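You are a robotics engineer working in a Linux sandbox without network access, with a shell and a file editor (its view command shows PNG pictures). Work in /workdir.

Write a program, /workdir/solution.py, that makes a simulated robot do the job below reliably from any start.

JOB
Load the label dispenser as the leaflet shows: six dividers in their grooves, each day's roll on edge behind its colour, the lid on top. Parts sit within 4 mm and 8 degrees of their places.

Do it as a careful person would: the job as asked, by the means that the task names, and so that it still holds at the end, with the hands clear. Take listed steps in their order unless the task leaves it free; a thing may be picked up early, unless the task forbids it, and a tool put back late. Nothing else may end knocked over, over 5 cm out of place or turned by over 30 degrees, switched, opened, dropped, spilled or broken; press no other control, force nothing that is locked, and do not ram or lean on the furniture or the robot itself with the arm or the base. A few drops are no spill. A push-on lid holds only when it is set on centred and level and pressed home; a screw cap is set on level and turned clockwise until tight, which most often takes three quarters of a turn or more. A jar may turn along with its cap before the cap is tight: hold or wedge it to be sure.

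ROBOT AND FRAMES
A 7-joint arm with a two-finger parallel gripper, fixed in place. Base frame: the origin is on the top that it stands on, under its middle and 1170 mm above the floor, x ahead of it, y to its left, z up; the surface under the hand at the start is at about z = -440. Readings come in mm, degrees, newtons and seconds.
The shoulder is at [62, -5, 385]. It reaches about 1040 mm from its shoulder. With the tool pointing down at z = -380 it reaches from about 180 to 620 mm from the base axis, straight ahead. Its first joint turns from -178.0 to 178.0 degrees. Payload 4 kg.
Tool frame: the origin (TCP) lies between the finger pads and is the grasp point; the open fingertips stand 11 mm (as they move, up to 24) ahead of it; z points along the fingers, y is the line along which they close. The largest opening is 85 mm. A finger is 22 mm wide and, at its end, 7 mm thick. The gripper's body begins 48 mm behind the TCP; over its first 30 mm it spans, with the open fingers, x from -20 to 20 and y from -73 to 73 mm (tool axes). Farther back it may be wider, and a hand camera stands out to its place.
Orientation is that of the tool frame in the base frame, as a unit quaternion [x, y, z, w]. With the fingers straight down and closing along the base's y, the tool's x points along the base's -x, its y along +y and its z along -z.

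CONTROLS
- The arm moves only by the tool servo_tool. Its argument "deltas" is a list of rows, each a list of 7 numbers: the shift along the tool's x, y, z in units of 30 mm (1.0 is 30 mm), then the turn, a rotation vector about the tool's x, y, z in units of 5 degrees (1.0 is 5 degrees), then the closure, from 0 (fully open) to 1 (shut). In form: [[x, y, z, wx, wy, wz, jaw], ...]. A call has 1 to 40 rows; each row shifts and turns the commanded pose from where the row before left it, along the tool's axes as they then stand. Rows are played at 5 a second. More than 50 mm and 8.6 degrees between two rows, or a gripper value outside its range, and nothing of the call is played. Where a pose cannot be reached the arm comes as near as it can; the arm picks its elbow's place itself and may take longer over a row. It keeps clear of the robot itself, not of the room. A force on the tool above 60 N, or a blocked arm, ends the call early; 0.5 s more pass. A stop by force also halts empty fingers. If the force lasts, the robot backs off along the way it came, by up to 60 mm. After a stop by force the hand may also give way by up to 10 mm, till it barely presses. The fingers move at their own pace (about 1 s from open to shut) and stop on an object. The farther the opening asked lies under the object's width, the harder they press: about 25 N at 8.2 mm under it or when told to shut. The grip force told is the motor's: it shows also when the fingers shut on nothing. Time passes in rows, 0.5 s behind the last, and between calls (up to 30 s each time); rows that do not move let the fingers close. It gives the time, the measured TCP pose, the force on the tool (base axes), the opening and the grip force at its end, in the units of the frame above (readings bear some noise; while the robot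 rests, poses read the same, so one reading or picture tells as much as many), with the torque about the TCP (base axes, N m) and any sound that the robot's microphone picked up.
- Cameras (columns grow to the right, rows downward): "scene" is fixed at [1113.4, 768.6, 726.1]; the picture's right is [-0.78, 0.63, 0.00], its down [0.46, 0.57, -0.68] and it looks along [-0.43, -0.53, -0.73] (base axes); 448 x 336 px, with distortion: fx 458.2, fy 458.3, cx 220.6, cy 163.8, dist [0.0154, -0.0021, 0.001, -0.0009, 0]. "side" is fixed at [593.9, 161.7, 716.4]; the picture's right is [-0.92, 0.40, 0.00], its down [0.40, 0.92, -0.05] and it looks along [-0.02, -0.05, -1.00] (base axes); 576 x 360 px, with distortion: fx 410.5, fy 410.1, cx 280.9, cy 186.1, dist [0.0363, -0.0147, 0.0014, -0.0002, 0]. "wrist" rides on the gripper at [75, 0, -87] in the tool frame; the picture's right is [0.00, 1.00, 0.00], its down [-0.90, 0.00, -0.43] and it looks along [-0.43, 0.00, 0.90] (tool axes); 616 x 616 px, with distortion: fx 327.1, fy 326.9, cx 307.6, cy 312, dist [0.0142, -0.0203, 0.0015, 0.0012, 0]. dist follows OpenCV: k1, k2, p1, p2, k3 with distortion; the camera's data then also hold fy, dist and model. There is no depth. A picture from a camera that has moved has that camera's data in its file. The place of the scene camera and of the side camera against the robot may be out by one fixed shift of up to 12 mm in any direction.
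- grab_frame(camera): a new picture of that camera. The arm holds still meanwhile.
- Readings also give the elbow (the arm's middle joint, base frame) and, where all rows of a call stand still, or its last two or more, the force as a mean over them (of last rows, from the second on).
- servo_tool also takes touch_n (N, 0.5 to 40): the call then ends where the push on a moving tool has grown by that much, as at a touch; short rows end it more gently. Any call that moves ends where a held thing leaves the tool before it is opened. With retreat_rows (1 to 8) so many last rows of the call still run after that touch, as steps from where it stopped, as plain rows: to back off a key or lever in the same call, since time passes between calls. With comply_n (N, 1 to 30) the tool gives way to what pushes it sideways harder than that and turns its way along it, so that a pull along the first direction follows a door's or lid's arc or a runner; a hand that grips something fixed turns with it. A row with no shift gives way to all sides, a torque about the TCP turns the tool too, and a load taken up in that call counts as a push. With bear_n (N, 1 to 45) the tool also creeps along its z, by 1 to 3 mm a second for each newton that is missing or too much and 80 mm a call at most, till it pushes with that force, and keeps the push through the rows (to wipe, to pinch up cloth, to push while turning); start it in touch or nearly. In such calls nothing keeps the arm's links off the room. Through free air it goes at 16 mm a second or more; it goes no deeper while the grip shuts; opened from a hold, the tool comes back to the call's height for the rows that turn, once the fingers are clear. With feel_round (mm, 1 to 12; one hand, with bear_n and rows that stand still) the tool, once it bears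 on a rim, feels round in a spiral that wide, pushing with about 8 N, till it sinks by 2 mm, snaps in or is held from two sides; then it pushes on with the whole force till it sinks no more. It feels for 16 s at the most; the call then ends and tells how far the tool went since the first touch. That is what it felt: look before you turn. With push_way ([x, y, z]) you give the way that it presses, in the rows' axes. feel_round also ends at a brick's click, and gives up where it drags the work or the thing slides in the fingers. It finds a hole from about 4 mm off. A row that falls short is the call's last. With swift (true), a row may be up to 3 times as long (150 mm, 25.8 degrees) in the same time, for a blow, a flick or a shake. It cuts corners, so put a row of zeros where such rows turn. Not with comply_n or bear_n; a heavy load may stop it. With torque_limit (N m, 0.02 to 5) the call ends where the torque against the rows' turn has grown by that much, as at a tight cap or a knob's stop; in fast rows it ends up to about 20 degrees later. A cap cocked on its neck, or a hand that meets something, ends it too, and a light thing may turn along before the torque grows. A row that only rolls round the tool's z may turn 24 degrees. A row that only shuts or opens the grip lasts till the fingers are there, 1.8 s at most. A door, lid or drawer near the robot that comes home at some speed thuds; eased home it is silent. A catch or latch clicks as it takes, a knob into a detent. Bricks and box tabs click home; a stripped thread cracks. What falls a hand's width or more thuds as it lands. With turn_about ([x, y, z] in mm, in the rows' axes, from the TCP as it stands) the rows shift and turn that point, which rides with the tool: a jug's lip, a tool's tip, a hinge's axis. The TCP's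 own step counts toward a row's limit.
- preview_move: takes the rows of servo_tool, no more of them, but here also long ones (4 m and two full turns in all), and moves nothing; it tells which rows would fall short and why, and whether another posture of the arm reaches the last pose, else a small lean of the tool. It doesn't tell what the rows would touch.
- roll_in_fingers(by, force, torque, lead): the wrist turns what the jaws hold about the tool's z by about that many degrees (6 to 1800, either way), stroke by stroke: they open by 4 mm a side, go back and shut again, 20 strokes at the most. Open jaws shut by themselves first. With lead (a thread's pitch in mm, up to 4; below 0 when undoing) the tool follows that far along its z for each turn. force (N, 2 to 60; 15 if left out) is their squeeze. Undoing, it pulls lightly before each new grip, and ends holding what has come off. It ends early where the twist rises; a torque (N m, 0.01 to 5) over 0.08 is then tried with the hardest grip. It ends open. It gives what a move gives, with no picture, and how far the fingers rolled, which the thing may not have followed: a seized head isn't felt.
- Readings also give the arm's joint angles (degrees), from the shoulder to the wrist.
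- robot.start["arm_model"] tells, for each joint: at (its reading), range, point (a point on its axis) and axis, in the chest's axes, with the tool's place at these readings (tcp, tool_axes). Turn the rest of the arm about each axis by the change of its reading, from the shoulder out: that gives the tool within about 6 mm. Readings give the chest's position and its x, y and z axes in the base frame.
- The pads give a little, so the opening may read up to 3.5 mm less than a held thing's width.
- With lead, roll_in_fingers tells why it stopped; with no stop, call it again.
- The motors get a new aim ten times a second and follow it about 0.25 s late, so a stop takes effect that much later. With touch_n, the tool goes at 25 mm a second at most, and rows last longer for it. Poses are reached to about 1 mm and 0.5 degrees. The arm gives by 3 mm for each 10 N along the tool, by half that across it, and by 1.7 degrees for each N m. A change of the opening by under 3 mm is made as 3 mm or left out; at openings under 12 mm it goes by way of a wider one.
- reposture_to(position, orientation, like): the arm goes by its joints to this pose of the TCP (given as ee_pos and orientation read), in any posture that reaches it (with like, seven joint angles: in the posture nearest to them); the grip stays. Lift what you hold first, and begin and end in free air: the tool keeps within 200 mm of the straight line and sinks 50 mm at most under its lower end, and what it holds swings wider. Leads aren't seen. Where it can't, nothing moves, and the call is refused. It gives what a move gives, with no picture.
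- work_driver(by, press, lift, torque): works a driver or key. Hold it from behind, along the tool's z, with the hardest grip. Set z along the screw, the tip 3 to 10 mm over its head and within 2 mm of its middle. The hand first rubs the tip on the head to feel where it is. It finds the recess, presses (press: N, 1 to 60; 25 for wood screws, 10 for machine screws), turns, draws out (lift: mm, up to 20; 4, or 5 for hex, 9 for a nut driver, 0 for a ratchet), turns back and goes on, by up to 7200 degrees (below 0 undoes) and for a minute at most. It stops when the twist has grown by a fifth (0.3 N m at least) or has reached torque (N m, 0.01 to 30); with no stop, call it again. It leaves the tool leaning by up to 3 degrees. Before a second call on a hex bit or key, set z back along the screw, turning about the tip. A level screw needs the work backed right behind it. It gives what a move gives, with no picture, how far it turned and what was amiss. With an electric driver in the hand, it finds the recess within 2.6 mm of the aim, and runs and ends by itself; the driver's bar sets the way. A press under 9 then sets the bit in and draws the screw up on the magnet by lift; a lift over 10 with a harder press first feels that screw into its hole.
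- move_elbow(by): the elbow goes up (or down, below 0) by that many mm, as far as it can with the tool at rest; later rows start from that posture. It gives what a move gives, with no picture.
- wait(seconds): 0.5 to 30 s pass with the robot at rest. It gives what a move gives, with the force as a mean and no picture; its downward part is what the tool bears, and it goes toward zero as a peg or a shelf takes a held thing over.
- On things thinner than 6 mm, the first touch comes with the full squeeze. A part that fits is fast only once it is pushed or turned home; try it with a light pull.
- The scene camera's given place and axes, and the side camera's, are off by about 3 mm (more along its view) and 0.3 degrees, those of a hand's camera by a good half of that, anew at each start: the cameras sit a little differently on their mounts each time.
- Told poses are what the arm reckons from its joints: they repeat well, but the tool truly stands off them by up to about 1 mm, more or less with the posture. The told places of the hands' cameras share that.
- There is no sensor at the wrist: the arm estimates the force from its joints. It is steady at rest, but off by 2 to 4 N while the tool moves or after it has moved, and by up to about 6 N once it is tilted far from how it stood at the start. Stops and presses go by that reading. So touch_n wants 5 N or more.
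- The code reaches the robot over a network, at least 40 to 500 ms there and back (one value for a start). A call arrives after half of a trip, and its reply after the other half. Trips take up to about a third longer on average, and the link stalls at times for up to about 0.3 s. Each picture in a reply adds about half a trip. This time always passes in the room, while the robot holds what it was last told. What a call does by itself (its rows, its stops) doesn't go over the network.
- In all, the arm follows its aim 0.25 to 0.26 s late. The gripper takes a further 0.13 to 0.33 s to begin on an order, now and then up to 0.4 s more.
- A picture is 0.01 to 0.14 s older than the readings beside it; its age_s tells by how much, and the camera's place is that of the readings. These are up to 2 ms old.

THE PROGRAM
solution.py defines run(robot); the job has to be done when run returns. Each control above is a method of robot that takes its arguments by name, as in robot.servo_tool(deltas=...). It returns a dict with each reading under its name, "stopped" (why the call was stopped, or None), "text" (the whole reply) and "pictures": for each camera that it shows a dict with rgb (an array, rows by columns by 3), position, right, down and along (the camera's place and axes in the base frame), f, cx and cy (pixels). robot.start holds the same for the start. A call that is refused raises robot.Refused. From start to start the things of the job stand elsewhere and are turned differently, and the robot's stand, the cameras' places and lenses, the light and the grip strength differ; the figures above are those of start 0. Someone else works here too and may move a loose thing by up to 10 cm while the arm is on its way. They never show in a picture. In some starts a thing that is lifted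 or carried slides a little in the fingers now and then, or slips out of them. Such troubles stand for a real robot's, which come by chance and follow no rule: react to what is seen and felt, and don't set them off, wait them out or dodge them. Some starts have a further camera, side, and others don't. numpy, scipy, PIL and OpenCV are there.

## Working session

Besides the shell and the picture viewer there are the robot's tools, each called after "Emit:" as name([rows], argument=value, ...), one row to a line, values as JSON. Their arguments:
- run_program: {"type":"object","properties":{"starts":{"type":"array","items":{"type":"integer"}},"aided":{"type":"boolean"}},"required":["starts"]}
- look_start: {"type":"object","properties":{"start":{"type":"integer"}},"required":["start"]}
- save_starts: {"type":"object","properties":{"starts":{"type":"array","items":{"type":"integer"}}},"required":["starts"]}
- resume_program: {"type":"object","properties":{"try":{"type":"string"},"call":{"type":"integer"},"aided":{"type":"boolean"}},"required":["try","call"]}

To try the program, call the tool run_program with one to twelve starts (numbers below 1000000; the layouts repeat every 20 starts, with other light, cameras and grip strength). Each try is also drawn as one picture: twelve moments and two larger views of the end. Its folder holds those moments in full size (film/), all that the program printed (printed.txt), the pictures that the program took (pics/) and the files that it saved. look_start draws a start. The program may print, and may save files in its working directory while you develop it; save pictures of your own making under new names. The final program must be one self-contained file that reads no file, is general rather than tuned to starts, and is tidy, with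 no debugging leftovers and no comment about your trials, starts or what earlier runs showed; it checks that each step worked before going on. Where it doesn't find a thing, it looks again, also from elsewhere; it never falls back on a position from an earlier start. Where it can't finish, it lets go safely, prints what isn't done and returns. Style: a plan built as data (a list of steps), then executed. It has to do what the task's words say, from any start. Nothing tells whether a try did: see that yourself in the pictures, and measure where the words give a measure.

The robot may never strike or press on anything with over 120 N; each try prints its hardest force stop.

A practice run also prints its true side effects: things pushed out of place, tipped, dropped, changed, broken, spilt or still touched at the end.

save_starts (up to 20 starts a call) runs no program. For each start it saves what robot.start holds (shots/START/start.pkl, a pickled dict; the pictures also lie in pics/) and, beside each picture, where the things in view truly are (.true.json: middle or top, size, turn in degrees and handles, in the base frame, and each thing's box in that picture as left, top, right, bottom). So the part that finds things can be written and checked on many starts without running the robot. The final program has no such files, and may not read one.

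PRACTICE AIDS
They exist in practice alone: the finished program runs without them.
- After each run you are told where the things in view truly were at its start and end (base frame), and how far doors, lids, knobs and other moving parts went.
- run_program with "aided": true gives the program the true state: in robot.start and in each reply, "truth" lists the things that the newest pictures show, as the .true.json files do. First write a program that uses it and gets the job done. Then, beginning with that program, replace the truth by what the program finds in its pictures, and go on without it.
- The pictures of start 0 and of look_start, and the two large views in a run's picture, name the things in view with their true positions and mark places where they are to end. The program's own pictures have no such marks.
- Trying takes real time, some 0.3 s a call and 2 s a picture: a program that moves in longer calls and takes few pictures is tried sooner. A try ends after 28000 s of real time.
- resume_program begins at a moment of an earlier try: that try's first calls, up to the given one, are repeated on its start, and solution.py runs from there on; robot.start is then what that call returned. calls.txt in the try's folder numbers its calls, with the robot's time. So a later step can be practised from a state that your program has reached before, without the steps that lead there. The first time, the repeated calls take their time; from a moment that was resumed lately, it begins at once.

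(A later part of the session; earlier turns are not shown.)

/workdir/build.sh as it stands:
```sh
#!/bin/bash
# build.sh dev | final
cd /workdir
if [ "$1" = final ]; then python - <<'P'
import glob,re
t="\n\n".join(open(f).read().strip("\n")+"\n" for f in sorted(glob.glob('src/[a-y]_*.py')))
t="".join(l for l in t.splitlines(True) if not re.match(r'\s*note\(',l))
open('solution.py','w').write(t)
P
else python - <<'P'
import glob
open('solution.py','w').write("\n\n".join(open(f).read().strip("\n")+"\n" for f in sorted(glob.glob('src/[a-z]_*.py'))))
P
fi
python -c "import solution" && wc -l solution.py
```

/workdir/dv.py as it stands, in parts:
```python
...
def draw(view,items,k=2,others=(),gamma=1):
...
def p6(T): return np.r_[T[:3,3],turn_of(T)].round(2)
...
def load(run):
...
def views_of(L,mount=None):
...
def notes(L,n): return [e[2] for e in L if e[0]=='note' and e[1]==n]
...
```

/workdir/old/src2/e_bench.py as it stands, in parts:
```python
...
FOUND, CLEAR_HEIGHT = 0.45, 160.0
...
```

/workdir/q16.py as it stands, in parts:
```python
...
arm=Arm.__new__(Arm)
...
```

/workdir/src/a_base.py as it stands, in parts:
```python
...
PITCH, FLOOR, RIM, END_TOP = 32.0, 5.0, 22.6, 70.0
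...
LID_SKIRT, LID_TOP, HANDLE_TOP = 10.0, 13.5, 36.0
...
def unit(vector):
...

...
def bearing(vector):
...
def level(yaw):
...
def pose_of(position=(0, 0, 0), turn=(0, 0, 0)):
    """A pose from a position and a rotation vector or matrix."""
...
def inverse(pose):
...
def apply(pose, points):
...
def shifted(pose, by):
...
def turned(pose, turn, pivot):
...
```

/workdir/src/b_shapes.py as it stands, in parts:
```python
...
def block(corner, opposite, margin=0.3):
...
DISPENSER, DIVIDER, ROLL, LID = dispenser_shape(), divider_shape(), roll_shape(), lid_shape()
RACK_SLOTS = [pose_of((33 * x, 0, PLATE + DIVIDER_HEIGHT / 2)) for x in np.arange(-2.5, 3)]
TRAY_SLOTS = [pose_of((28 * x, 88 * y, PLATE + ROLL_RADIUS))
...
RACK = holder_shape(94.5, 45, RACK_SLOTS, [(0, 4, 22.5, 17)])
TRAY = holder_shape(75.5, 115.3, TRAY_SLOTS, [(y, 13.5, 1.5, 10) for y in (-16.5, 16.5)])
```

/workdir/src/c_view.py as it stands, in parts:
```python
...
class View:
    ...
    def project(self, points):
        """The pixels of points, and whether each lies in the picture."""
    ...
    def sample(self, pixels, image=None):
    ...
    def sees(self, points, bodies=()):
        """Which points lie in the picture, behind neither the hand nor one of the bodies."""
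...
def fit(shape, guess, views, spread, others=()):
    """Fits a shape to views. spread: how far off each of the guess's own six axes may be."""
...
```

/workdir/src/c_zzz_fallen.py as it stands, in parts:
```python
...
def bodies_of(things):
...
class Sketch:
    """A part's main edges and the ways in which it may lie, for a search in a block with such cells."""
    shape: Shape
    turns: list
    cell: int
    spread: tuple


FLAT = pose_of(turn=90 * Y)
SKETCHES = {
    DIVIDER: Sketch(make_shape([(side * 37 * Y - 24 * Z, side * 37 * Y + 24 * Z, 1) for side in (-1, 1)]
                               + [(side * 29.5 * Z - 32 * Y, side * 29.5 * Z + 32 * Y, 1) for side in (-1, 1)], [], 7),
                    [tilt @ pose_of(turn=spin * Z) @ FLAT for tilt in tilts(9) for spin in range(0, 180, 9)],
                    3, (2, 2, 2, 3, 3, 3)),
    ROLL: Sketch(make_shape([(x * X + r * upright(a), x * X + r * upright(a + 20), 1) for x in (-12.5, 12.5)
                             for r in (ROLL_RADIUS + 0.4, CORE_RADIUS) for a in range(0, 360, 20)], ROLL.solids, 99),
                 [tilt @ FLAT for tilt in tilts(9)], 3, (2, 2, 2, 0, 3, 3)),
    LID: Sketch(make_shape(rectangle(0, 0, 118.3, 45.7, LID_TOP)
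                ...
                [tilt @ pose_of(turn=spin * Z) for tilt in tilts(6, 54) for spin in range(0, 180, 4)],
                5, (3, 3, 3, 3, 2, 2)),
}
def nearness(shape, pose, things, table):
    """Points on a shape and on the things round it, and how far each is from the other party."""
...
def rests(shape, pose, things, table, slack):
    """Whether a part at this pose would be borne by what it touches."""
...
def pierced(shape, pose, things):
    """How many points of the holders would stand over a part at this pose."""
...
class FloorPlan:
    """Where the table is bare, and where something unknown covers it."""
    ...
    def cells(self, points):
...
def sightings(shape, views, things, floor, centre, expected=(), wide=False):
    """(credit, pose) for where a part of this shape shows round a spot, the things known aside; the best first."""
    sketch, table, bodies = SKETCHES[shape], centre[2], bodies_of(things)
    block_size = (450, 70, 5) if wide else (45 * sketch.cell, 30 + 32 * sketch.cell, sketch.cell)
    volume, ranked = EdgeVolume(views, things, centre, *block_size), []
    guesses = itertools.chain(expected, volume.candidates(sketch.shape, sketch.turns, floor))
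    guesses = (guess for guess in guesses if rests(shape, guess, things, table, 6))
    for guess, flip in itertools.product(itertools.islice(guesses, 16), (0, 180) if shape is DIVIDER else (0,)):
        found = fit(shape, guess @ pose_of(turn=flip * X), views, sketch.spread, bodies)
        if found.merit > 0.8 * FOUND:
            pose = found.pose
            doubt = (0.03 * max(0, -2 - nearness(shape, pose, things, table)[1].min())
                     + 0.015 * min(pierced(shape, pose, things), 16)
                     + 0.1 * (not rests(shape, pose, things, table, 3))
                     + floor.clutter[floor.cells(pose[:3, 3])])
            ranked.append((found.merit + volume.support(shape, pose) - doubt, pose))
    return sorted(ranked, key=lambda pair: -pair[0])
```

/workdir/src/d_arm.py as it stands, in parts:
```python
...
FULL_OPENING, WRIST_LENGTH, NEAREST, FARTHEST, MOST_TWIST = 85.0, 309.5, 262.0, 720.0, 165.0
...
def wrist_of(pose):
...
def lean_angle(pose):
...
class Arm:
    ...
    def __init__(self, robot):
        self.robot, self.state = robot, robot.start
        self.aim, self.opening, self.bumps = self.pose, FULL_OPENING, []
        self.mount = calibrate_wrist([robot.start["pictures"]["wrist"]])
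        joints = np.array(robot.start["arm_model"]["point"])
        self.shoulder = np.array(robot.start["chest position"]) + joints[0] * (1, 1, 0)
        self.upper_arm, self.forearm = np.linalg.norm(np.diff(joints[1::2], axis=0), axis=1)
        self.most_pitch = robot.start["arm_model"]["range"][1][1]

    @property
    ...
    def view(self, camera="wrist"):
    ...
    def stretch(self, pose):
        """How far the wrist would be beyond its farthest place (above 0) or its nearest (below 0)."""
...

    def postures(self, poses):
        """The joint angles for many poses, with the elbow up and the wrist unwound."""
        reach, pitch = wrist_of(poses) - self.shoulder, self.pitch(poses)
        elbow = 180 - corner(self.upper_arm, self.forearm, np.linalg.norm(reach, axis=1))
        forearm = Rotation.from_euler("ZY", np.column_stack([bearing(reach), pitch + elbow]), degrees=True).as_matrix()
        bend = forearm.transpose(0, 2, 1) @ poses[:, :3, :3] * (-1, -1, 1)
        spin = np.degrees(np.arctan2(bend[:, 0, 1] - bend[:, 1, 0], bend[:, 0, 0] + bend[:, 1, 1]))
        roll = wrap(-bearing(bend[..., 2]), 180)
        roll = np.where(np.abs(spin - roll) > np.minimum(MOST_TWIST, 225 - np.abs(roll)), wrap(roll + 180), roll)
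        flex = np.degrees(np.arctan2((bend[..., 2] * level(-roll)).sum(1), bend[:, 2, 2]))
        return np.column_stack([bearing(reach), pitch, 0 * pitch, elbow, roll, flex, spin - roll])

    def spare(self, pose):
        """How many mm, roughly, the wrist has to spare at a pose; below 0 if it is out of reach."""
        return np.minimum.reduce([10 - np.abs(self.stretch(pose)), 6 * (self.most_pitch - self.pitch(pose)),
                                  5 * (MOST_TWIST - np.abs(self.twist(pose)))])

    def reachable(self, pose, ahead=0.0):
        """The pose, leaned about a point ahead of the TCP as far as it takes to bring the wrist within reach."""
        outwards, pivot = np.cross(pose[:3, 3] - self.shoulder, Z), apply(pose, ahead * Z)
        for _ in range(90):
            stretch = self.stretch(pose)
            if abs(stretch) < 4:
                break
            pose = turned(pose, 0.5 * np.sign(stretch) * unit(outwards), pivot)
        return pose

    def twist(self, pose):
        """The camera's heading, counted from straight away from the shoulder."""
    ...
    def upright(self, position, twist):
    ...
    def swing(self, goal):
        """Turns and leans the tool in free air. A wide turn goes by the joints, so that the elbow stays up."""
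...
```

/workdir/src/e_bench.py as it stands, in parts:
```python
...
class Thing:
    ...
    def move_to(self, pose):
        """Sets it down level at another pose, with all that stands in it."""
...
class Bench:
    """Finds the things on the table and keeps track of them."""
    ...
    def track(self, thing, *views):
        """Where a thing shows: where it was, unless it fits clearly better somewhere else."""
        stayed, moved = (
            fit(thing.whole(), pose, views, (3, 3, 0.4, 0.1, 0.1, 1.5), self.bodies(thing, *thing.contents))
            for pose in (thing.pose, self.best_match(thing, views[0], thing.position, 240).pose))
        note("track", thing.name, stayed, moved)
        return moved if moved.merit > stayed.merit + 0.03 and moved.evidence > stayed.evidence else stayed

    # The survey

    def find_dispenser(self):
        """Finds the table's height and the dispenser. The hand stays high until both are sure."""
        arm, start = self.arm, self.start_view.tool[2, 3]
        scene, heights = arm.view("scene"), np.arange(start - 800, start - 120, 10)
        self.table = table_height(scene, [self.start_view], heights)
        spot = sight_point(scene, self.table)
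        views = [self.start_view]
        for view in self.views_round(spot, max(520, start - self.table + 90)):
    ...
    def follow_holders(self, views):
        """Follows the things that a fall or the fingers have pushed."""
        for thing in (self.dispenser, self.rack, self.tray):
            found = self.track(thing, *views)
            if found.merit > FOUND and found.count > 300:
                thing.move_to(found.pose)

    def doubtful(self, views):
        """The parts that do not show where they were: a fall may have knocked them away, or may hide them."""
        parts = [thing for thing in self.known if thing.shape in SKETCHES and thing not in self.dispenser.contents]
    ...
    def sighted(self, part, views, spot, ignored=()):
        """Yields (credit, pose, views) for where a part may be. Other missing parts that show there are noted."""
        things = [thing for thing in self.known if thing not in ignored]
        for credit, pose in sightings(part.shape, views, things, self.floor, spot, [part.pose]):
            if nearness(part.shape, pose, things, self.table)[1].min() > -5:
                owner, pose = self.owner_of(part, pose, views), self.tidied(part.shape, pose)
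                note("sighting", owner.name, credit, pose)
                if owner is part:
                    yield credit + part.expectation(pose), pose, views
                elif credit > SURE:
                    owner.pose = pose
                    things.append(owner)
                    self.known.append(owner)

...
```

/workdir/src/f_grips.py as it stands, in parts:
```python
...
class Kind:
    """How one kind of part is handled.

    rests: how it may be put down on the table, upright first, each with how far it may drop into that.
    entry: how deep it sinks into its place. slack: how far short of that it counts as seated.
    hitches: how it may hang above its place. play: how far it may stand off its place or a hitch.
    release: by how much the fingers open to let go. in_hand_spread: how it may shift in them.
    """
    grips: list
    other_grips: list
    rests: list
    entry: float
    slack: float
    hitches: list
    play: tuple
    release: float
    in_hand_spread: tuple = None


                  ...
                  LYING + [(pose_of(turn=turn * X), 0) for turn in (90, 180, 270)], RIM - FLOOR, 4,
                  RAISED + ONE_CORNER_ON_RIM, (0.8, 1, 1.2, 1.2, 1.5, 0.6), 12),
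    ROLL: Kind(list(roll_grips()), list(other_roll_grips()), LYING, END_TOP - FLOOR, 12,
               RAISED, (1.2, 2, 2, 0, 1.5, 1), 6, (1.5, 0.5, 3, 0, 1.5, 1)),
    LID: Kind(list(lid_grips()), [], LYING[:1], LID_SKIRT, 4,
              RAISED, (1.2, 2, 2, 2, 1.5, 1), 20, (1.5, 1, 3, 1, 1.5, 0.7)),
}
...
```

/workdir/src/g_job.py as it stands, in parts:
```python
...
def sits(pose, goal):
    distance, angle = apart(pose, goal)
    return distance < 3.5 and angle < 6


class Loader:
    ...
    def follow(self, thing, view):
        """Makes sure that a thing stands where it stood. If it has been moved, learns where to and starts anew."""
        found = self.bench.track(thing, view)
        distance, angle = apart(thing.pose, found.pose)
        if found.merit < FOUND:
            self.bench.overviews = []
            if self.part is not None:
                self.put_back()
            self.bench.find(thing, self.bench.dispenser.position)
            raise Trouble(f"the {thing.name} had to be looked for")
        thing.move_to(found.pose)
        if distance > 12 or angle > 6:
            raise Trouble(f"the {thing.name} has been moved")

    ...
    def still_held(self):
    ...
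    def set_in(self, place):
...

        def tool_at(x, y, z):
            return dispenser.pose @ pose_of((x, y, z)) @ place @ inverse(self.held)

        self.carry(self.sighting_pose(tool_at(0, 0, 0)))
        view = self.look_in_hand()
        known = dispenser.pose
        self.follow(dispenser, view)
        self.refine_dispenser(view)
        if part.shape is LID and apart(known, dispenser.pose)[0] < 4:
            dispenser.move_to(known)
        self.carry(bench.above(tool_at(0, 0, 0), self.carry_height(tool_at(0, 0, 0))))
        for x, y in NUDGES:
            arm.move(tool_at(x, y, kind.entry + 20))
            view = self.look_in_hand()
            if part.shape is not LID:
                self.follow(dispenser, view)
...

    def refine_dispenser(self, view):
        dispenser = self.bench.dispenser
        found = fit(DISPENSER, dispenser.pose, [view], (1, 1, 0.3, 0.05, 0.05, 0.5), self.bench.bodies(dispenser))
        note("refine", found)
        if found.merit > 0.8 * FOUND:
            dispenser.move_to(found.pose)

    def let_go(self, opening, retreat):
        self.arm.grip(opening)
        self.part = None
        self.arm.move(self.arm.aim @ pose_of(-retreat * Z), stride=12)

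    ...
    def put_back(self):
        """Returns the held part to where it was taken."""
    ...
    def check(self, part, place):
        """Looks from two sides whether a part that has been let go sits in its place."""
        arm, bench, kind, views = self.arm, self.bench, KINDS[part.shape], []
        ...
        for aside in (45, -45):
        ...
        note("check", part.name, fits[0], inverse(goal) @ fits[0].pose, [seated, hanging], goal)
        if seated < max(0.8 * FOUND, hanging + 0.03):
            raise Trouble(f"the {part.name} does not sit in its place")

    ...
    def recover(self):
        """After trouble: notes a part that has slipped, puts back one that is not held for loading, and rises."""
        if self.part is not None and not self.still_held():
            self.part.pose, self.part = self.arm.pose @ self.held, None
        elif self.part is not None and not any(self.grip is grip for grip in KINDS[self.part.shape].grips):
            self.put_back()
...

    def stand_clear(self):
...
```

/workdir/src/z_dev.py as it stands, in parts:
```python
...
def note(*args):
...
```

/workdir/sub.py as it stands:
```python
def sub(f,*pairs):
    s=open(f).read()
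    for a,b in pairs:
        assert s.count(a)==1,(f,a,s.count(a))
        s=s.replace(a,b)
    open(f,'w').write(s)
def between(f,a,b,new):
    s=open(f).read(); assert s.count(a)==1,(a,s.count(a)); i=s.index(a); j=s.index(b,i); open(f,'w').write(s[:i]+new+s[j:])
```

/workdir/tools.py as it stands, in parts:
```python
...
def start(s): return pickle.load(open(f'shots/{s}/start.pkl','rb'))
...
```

```bash
cd /workdir; cp -r src old/src8; cat > e1.py <<'E'
from sub import *
sub('src/d_arm.py',
('''        self.most_pitch = robot.start["arm_model"]["range"][1][1]
''','''        self.most_pitch, self.most_flex = (robot.start["arm_model"]["range"][joint][1] for joint in (1, 5))
'''),
('''    def postures(self, poses):
''','''    def flex(self, pose):
        """How far the wrist would be bent, with the elbow up."""
        reach, pitch = wrist_of(pose) - self.shoulder, np.radians(self.pitch(pose))[..., None]
        elbow = self.upper_arm * (np.sin(pitch) * level(bearing(reach)) + np.cos(pitch) * Z)
        return np.degrees(np.arccos(np.clip((unit(reach - elbow) * pose[..., :3, 2]).sum(-1), -1, 1)))

    def postures(self, poses):
'''),
('''                                  5 * (MOST_TWIST - np.abs(self.twist(pose)))])
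''','''                                  2 * (self.most_flex - 4 - self.flex(pose)),
                                  5 * (MOST_TWIST - np.abs(self.twist(pose)))])
'''),
('''        """The pose, leaned about a point ahead of the TCP as far as it takes to bring the wrist within reach."""
''','''        """The pose, leaned about a point ahead of the TCP till the wrist is within reach and not bent too far."""
'''),
('''            stretch = self.stretch(pose)
            if abs(stretch) < 4:
                break
            pose = turned(pose, 0.5 * np.sign(stretch) * unit(outwards), pivot)
''','''            excess = self.stretch(pose) + max(0, self.flex(pose) + 10 - self.most_flex)
            if abs(excess) < 4:
                break
            pose = turned(pose, 0.5 * np.sign(excess) * unit(outwards), pivot)
'''))
sub('src/f_grips.py',
('''    hitches: how it may hang above its place. play: how far it may stand off its place or a hitch.
''','''    hitches: how it may hang above its place. play: how far it may stand off its place or a hitch.
    grace: by how much a hitch has to fit the pictures better than its place to be believed.
'''),
('''    play: tuple
''','''    play: tuple
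    grace: float
'''),
('(0.8, 1, 1.2, 1.2, 1.5, 0.6), 12)','(0.8, 1, 1.2, 1.2, 1.5, 0.6), 0.0, 12)'),
('(1.2, 2, 2, 0, 1.5, 1), 6,','(1.2, 2, 2, 0, 1.5, 1), 0.08, 6,'),
('(1.2, 2, 2, 2, 1.5, 1), 20,','(1.2, 2, 2, 2, 1.5, 1), 0.08, 20,'))
sub('src/g_job.py',
('return distance < 3.5 and angle < 6','return distance < 4 and angle < 8'),
('max(0.8 * FOUND, hanging + 0.03)','max(0.8 * FOUND, hanging - kind.grace)'),
('''        if self.part is not None and not self.still_held():
            self.part.pose, self.part = self.arm.pose @ self.held, None
''','''        cramped = "out of reach" in self.arm.state["text"]
        if self.part is not None and not self.still_held():
            self.part.pose, self.part = self.arm.pose @ self.held, None
'''),
('''            self.put_back()
        self.stand_clear()
''','''            self.put_back()
        self.stand_clear()
        if cramped:
            self.arm.swing(self.arm.upright(self.arm.aim[:3, 3] + 50 * Z, 0))
'''))
between('src/g_job.py','    def refine_dispenser(self, view):','    def let_go(','')
s=open('src/g_job.py').read().replace('self.refine_dispenser(','bench.measure_dispenser(')
open('src/g_job.py','w').write(s)
sub('src/e_bench.py',
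('''    # The survey
''','''    def measure_dispenser(self, *views):
        """Measures its place anew. A rim's two edges may be taken for each other, but the rim's top is bright."""
        dispenser, others = self.dispenser, self.bodies(self.dispenser)

        def credit(found):
            tops, bodies = apply(found.pose, RIM_TOPS), [*others, (found.pose, DISPENSER.solids)]
            shown = np.vstack([view.sample(view.project(tops)[0])[view.sees(tops, bodies)] for view in views])
            return found.merit + 0.3 * shown.sum() / (255 * shown.size + 1)

        found = max((fit(DISPENSER, dispenser.pose @ pose_of(y * Y), views, (1, 1, 0.3, 0.05, 0.05, 0.5), others)
                     for y in (0, -3, 3)), key=credit)
        note("refine", found)
        if found.merit > 0.8 * FOUND:
            dispenser.move_to(found.pose)

    # The survey
'''),
('''            if found.merit > FOUND and found.count > 300:
                thing.move_to(found.pose)
''','''            if found.merit > FOUND and found.count > 300:
                thing.move_to(found.pose)
                if thing is self.dispenser:
                    self.measure_dispenser(*views)
'''),
('if nearness(part.shape, pose, things, self.table)[1].min() > -5:','if nearness(SKETCHES[part.shape].body, pose, things, self.table)[1].min() > -5:'))
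sub('src/b_shapes.py',
('''RACK_SLOTS = [''','''HOLLOW_LID = replace(LID, solids=[block((-118.3, -45.7, LID_SKIRT), (118.3, 45.7, LID_TOP)), LID.solids[1]])
RIM_TOPS = np.array([(x, y, RIM + 0.3) for x in range(-108, 109, 4) for y in (-40, 40)])
RACK_SLOTS = ['''))
sub('src/c_zzz_fallen.py',
('''    """A part's main edges and the ways in which it may lie, for a search in a block with such cells."""
    shape: Shape
    turns: list
    cell: int
    spread: tuple
''','''    """A part's main edges and the ways in which it may lie, for a search in a block with such cells.

    body: what of it other things cannot reach into.
    """
    shape: Shape
    turns: list
    cell: int
    spread: tuple
    body: Shape
'''),
('3, (2, 2, 2, 3, 3, 3)),','3, (2, 2, 2, 3, 3, 3), DIVIDER),'),
('3, (2, 2, 2, 0, 3, 3)),','3, (2, 2, 2, 0, 3, 3), ROLL),'),
('5, (3, 3, 3, 3, 2, 2)),','5, (3, 3, 3, 3, 2, 2), HOLLOW_LID),'),
('if rests(shape, guess, things, table, 6))','if rests(sketch.body, guess, things, table, 6))'),
('-2 - nearness(shape, pose, things, table)','-2 - nearness(sketch.body, pose, things, table)'),
('min(pierced(shape, pose, things), 16)','min(pierced(sketch.body, pose, things), 16)'),
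('(not rests(shape, pose, things, table, 3))','(not rests(sketch.body, pose, things, table, 3))'))
E
python e1.py && ./build.sh dev; python lg.py 032/118 960 1015 | cut -c1-230 | head -70; cat > q17.py <<'E'
exec(open('q16.py').read().split('for e in L:')[0])
arm.most_flex=117
for e in L:
    if e[0] in('note','start') or e[1]<343: continue
    r=e[3]
    if 'ee_pos' not in r: continue
    P=pose_of(r['ee_pos'],Rotation.from_quat(r['orientation']).as_matrix())
    Q=arm.reachable(shifted(P,(400-P[2,3])*Z))
    print(e[1],arm.postures(P[None])[0,5].round(1),arm.flex(P).round(1),arm.flex(np.array([[P,P]])).round(1),arm.spare(P).round(1),lean_angle(Q).round(),arm.flex(Q).round())
E
python q17.py
```

```text
2218 solution.py
961 track lid <0.80 n200 [501.0, 54.3, -441.9, 85.2]> <0.80 n200 [501.0, 54.3, -441.8, 85.1]>
963 track lid <0.60 n156 [501.2, 53.2, -441.9, 85.0]> <0.59 n156 [501.0, 53.2, -441.8, 84.9]>
963 part lid <0.70 n367 [501.2, 53.6, -442.1, 85.3]>
965 down 0.89
966 gripped 14.10
969 hand fit <0.58 n112 [477.0, 82.8, -241.8, 84.1]>
969 held lid [1.6, 0.1, 2.2, 0.0, -1.7, 0.6] [477.0, 82.8, -241.8, 1.2, -1.1, 84.1] [1.6, 0.1, 2.2, 0.0, -1.7, 0.6]
969 track dispenser <0.55 n1567 [625.3, 64.7, -440.1, 83.6]> <0.54 n1526 [624.3, 64.8, -440.8, 84.0]>
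969 refine <0.72 n189 [623.8, 64.8, -440.1, 83.9]>
972 hand fit <0.66 n123 [626.4, 62.8, -358.3, 83.0]>
972 held lid [0.4, -0.4, -5.1, -0.0, 0.0, -0.1] [626.4, 62.8, -358.3, -1.3, 1.6, 83.0] [0.4, -0.4, -5.1, -0.0, 0.0, -0.1]
974 seat lid [0 0] -1.39 [-1.10 -0.90 3.20]
980 check lid <0.69 n416 [626.5, 63.8, -384.2, 83.5]> [-0.8, -0.8, -3.7, 0.6, -0.5, -0.1] [0.65 0.67] [625.9, 64.7, -380.6, 0.0, 0.0, 83.5]
980 TROUBLE the lid does not sit in its place
980 step put the lid on
997 track dispenser <0.53 n7013 [626.4, 63.6, -441.9, 83.5]> <0.45 n7078 [625.2, 31.1, -441.8, 83.9]>
997 track rack <0.64 n1503 [490.1, 317.3, -443.4, 106.7]> <0.63 n1503 [490.6, 316.8, -442.2, 106.7]>
997 track tray <0.64 n1864 [534.9, -155.9, -441.5, 90.1]> <0.64 n1864 [535.1, -155.9, -441.2, 90.1]>
1011 track dispenser <0.51 n6574 [625.8, 63.7, -441.3, 83.5]> <0.50 n6559 [625.8, 63.7, -441.2, 83.5]>
1011 track rack <0.69 n1067 [490.0, 317.9, -442.6, 106.7]> <0.70 n1058 [491.0, 316.9, -440.9, 106.7]>
1011 track tray <0.69 n1331 [533.6, -155.8, -441.2, 90.1]> <0.69 n1331 [533.7, -155.7, -441.0, 90.1]>
1011 TROUBLE the lid is not to be seen
1011 step put the lid on
[[-175.0, 175.0], [-126.0, 126.0], [-175.0, 175.0], [2.0, 145.0], [-175.0, 175.0], [-117.0, 117.0], [-175.0, 175.0]]
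343 104.4 104.4 [[104.4 104.4]] 10.0 36.0 111.0
344 95.0 95.0 [[95. 95.]] 10.0 36.0 110.0
346 93.8 93.8 [[93.8 93.8]] 10.0 37.0 111.0
347 93.6 93.6 [[93.6 93.6]] 10.0 37.0 111.0
348 93.4 93.4 [[93.4 93.4]] 10.0 37.0 111.0
349 104.6 104.6 [[104.6 104.6]] 10.0 34.0 111.0
350 119.5 119.5 [[119.5 119.5]] -13.0 34.0 111.0
351 119.9 119.9 [[119.9 119.9]] -13.9 34.0 111.0
352 119.8 119.8 [[119.8 119.8]] -13.7 34.0 110.0
353 119.6 119.6 [[119.6 119.6]] -13.3 34.0 110.0
354 120.2 120.2 [[120.2 120.2]] -14.5 34.0 111.0
355 120.2 120.2 [[120.2 120.2]] -14.3 35.0 111.0
356 120.0 120.0 [[120. 120.]] -14.0 35.0 111.0
```

```bash
cd /workdir; cat > q18.py <<'E'
from dv import *
import dv,time
L=load('runs/032_start118'); V=views_of(L)
ov=[V[n] for n in sorted(V) if 980<n<=997]; cl=[V[n] for n in sorted(V) if 997<n<=1011]
print(len(ov),len(cl))
tr={a[1]:a[2][1] for n in (1011,) for a in notes(L,n) if a[0]=='track'}
b=Bench.__new__(Bench); b.dispenser=Thing('dispenser',DISPENSER,tr['dispenser']); b.rack=Thing('rack',RACK,tr['rack']); b.tray=Thing('tray',TRAY,tr['tray'])
D=b.dispenser.pose
b.dispenser.contents=[Thing('divider',DIVIDER,D@pose_of((PITCH*(k-2.5),0,35))) for k in range(6)]+[Thing('roll',ROLL,D@pose_of((PITCH*(k-3),0,32.5))) for k in range(7)]
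b.known=[b.dispenser,b.rack,b.tray,*b.dispenser.contents]; b.table=D[2,3]; b.rolls=[]
b.floor=FloorPlan(ov,b.known,D[:3,3])
lid=Thing('lid',LID,D@pose_of(60*Z))
t=time.time(); b.measure_dispenser(*cl); print(time.time()-t,p6(inverse(D)@b.dispenser.pose))
for c,p,_ in b.sighted(lid,cl,D[:3,3]): print(round(c,2),p6(inverse(b.dispenser.pose@pose_of(60*Z))@p))
print(time.time()-t)
E
python q18.py; grep -il truth runs/032_start118/* | head; ls runs/032_start118
```

```text
4 4
0.37751102447509766 [ 0.43  0.11 -0.17 -0.   -0.09 -0.15]
17.215733766555786
calls.txt
film
film.png
log.pkl
pics
printed.txt
solution.pygrep: runs/032_start118/film: Is a directory
grep: runs/032_start118/pics: Is a directory
```

```bash
cd /workdir; cat >> q18.py <<'E'
things=b.known; g=lid.pose
print('rests',rests(HOLLOW_LID,g,things,b.table,6), nearness(HOLLOW_LID,g,things,b.table)[1].min(), pierced(HOLLOW_LID,g,things))
f=fit(LID,g,cl,SKETCHES[LID].spread,bodies_of(things)); print(f.merit,p6(inverse(g)@f.pose))
print('rests',rests(HOLLOW_LID,f.pose,things,b.table,3), nearness(HOLLOW_LID,f.pose,things,b.table)[1].min(), pierced(HOLLOW_LID,f.pose,things))
for c,p in sightings(LID,cl,things,b.floor,D[:3,3],[g])[:4]: print(round(c,2),p6(inverse(g)@p),nearness(HOLLOW_LID,p,things,b.table)[1].min())
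Image.fromarray(np.vstack([np.hstack([draw(v,[(LID,f.pose),(DISPENSER,b.dispenser.pose,(0,255,0))],1) for v in cl[i:i+2]]) for i in (0,2)])).save('v/a.png')
E
python q18.py
```

```text
4 4
0.41314244270324707 [ 0.43  0.11 -0.17 -0.   -0.09 -0.15]
19.07898759841919
rests True -4.556605817262562 0
0.6687520759938744 [ 0.7  -0.99 -0.46 -1.89  0.81 -0.01]
rests True -5.248591888677088 48
0.84 [ 0.7  -1.02 -0.43 -1.95  0.88 -0.01] -5.240918535255618
0.84 [ 0.7  -0.99 -0.46 -1.89  0.81 -0.01] -5.248591888677088
0.84 [ 0.72 -0.98 -0.43 -1.86  0.67 -0.05] -5.179445850342894
0.84 [ 0.71 -0.99 -0.5  -1.89  0.81 -0.01] -5.286931611076896
```

View /workdir/v/a.png

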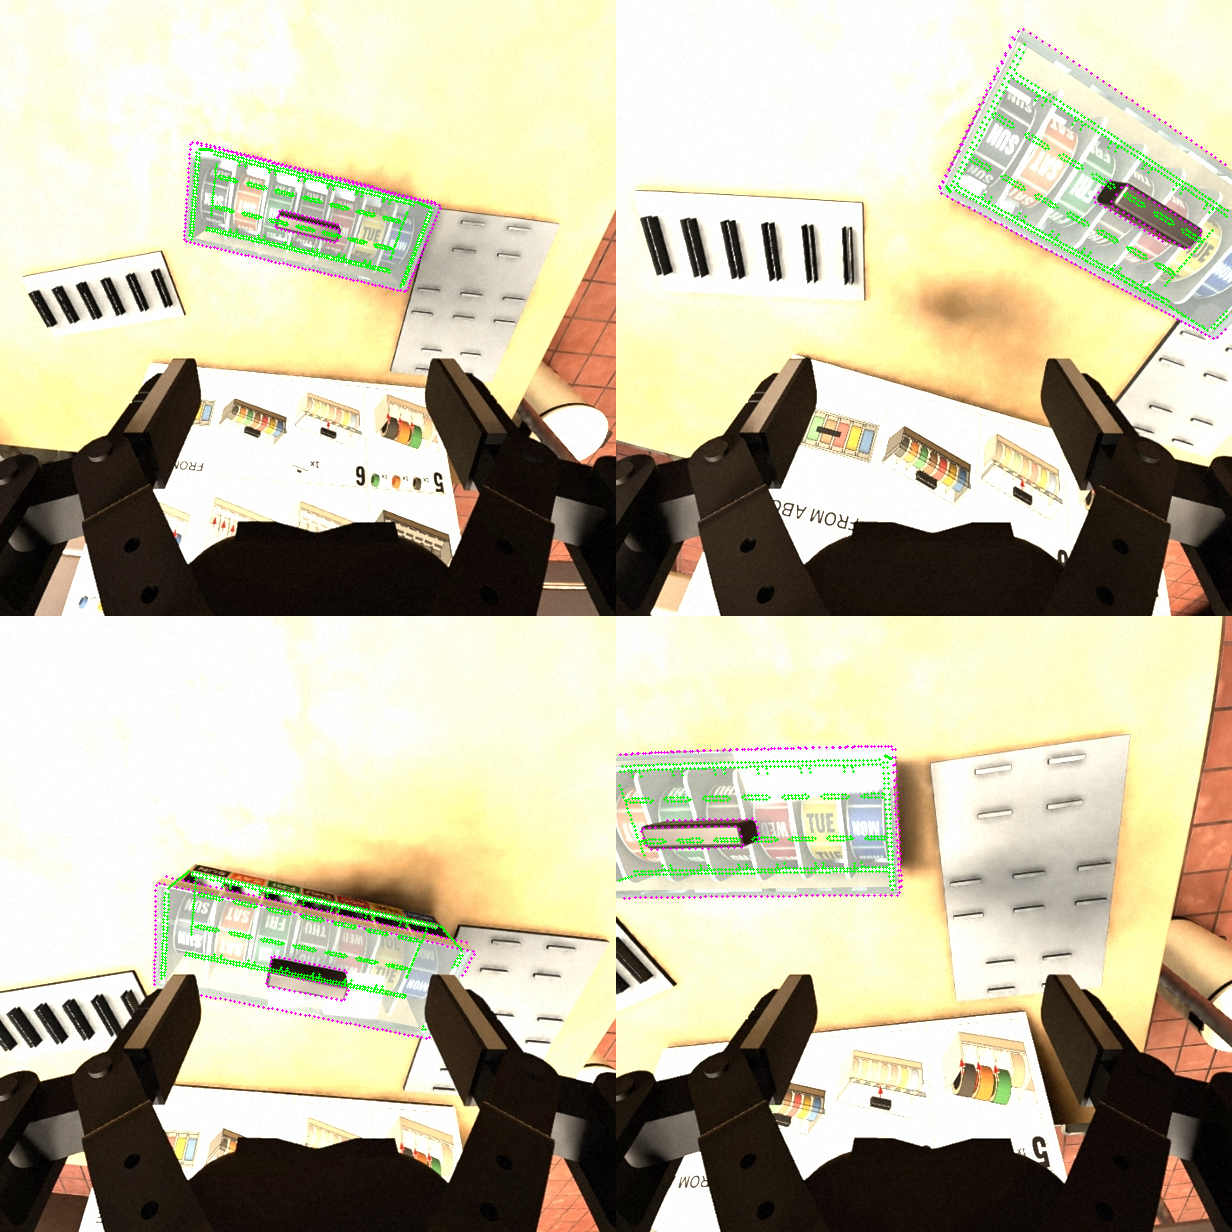

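```bash
cd /workdir; python - <<'E'
from sub import *
between('src/b_shapes.py','HOLLOW_LID = ','RIM_TOPS','HOLLOW_LID = replace(LID, solids=[(normals, low + LID_SKIRT * Z, high) for normals, low, high in LID.solids])\n')
E
python q18.py; ./build.sh dev
```

```text
4 4
0.400256872177124 [ 0.43  0.11 -0.17 -0.   -0.09 -0.15]
1.12 [ 0.36 -1.1  -0.29 -1.89  0.9   0.14]
1.12 [ 0.36 -1.14 -0.26 -1.95  0.96  0.14]
1.12 [ 0.37 -1.1  -0.33 -1.89  0.9   0.14]
1.12 [ 0.38 -1.1  -0.26 -1.86  0.76  0.1 ]
0.95 [-1.26  0.23 -5.47  1.93  3.4   0.43]
0.85 [ 4.21 -0.22 -3.88  1.25 -7.52 -0.4 ]
0.55 [ -2.54  -0.14 -11.29  -0.32   6.65   0.35]
18.624136924743652
rests True 0.29277037712572884 0
0.6687520759938744 [ 0.7  -0.99 -0.46 -1.89  0.81 -0.01]
rests True -1.4461890174173195 48
0.94 [ 0.7  -0.99 -0.46 -1.89  0.81 -0.01] -1.4461890174173195
0.94 [ 0.7  -1.02 -0.43 -1.95  0.88 -0.01] -1.441919400393262
0.94 [ 0.71 -0.99 -0.5  -1.89  0.81 -0.01] -1.4384059136356182
0.94 [ 0.72 -0.98 -0.43 -1.86  0.67 -0.05] -1.4482020994398201
2218 solution.py
```

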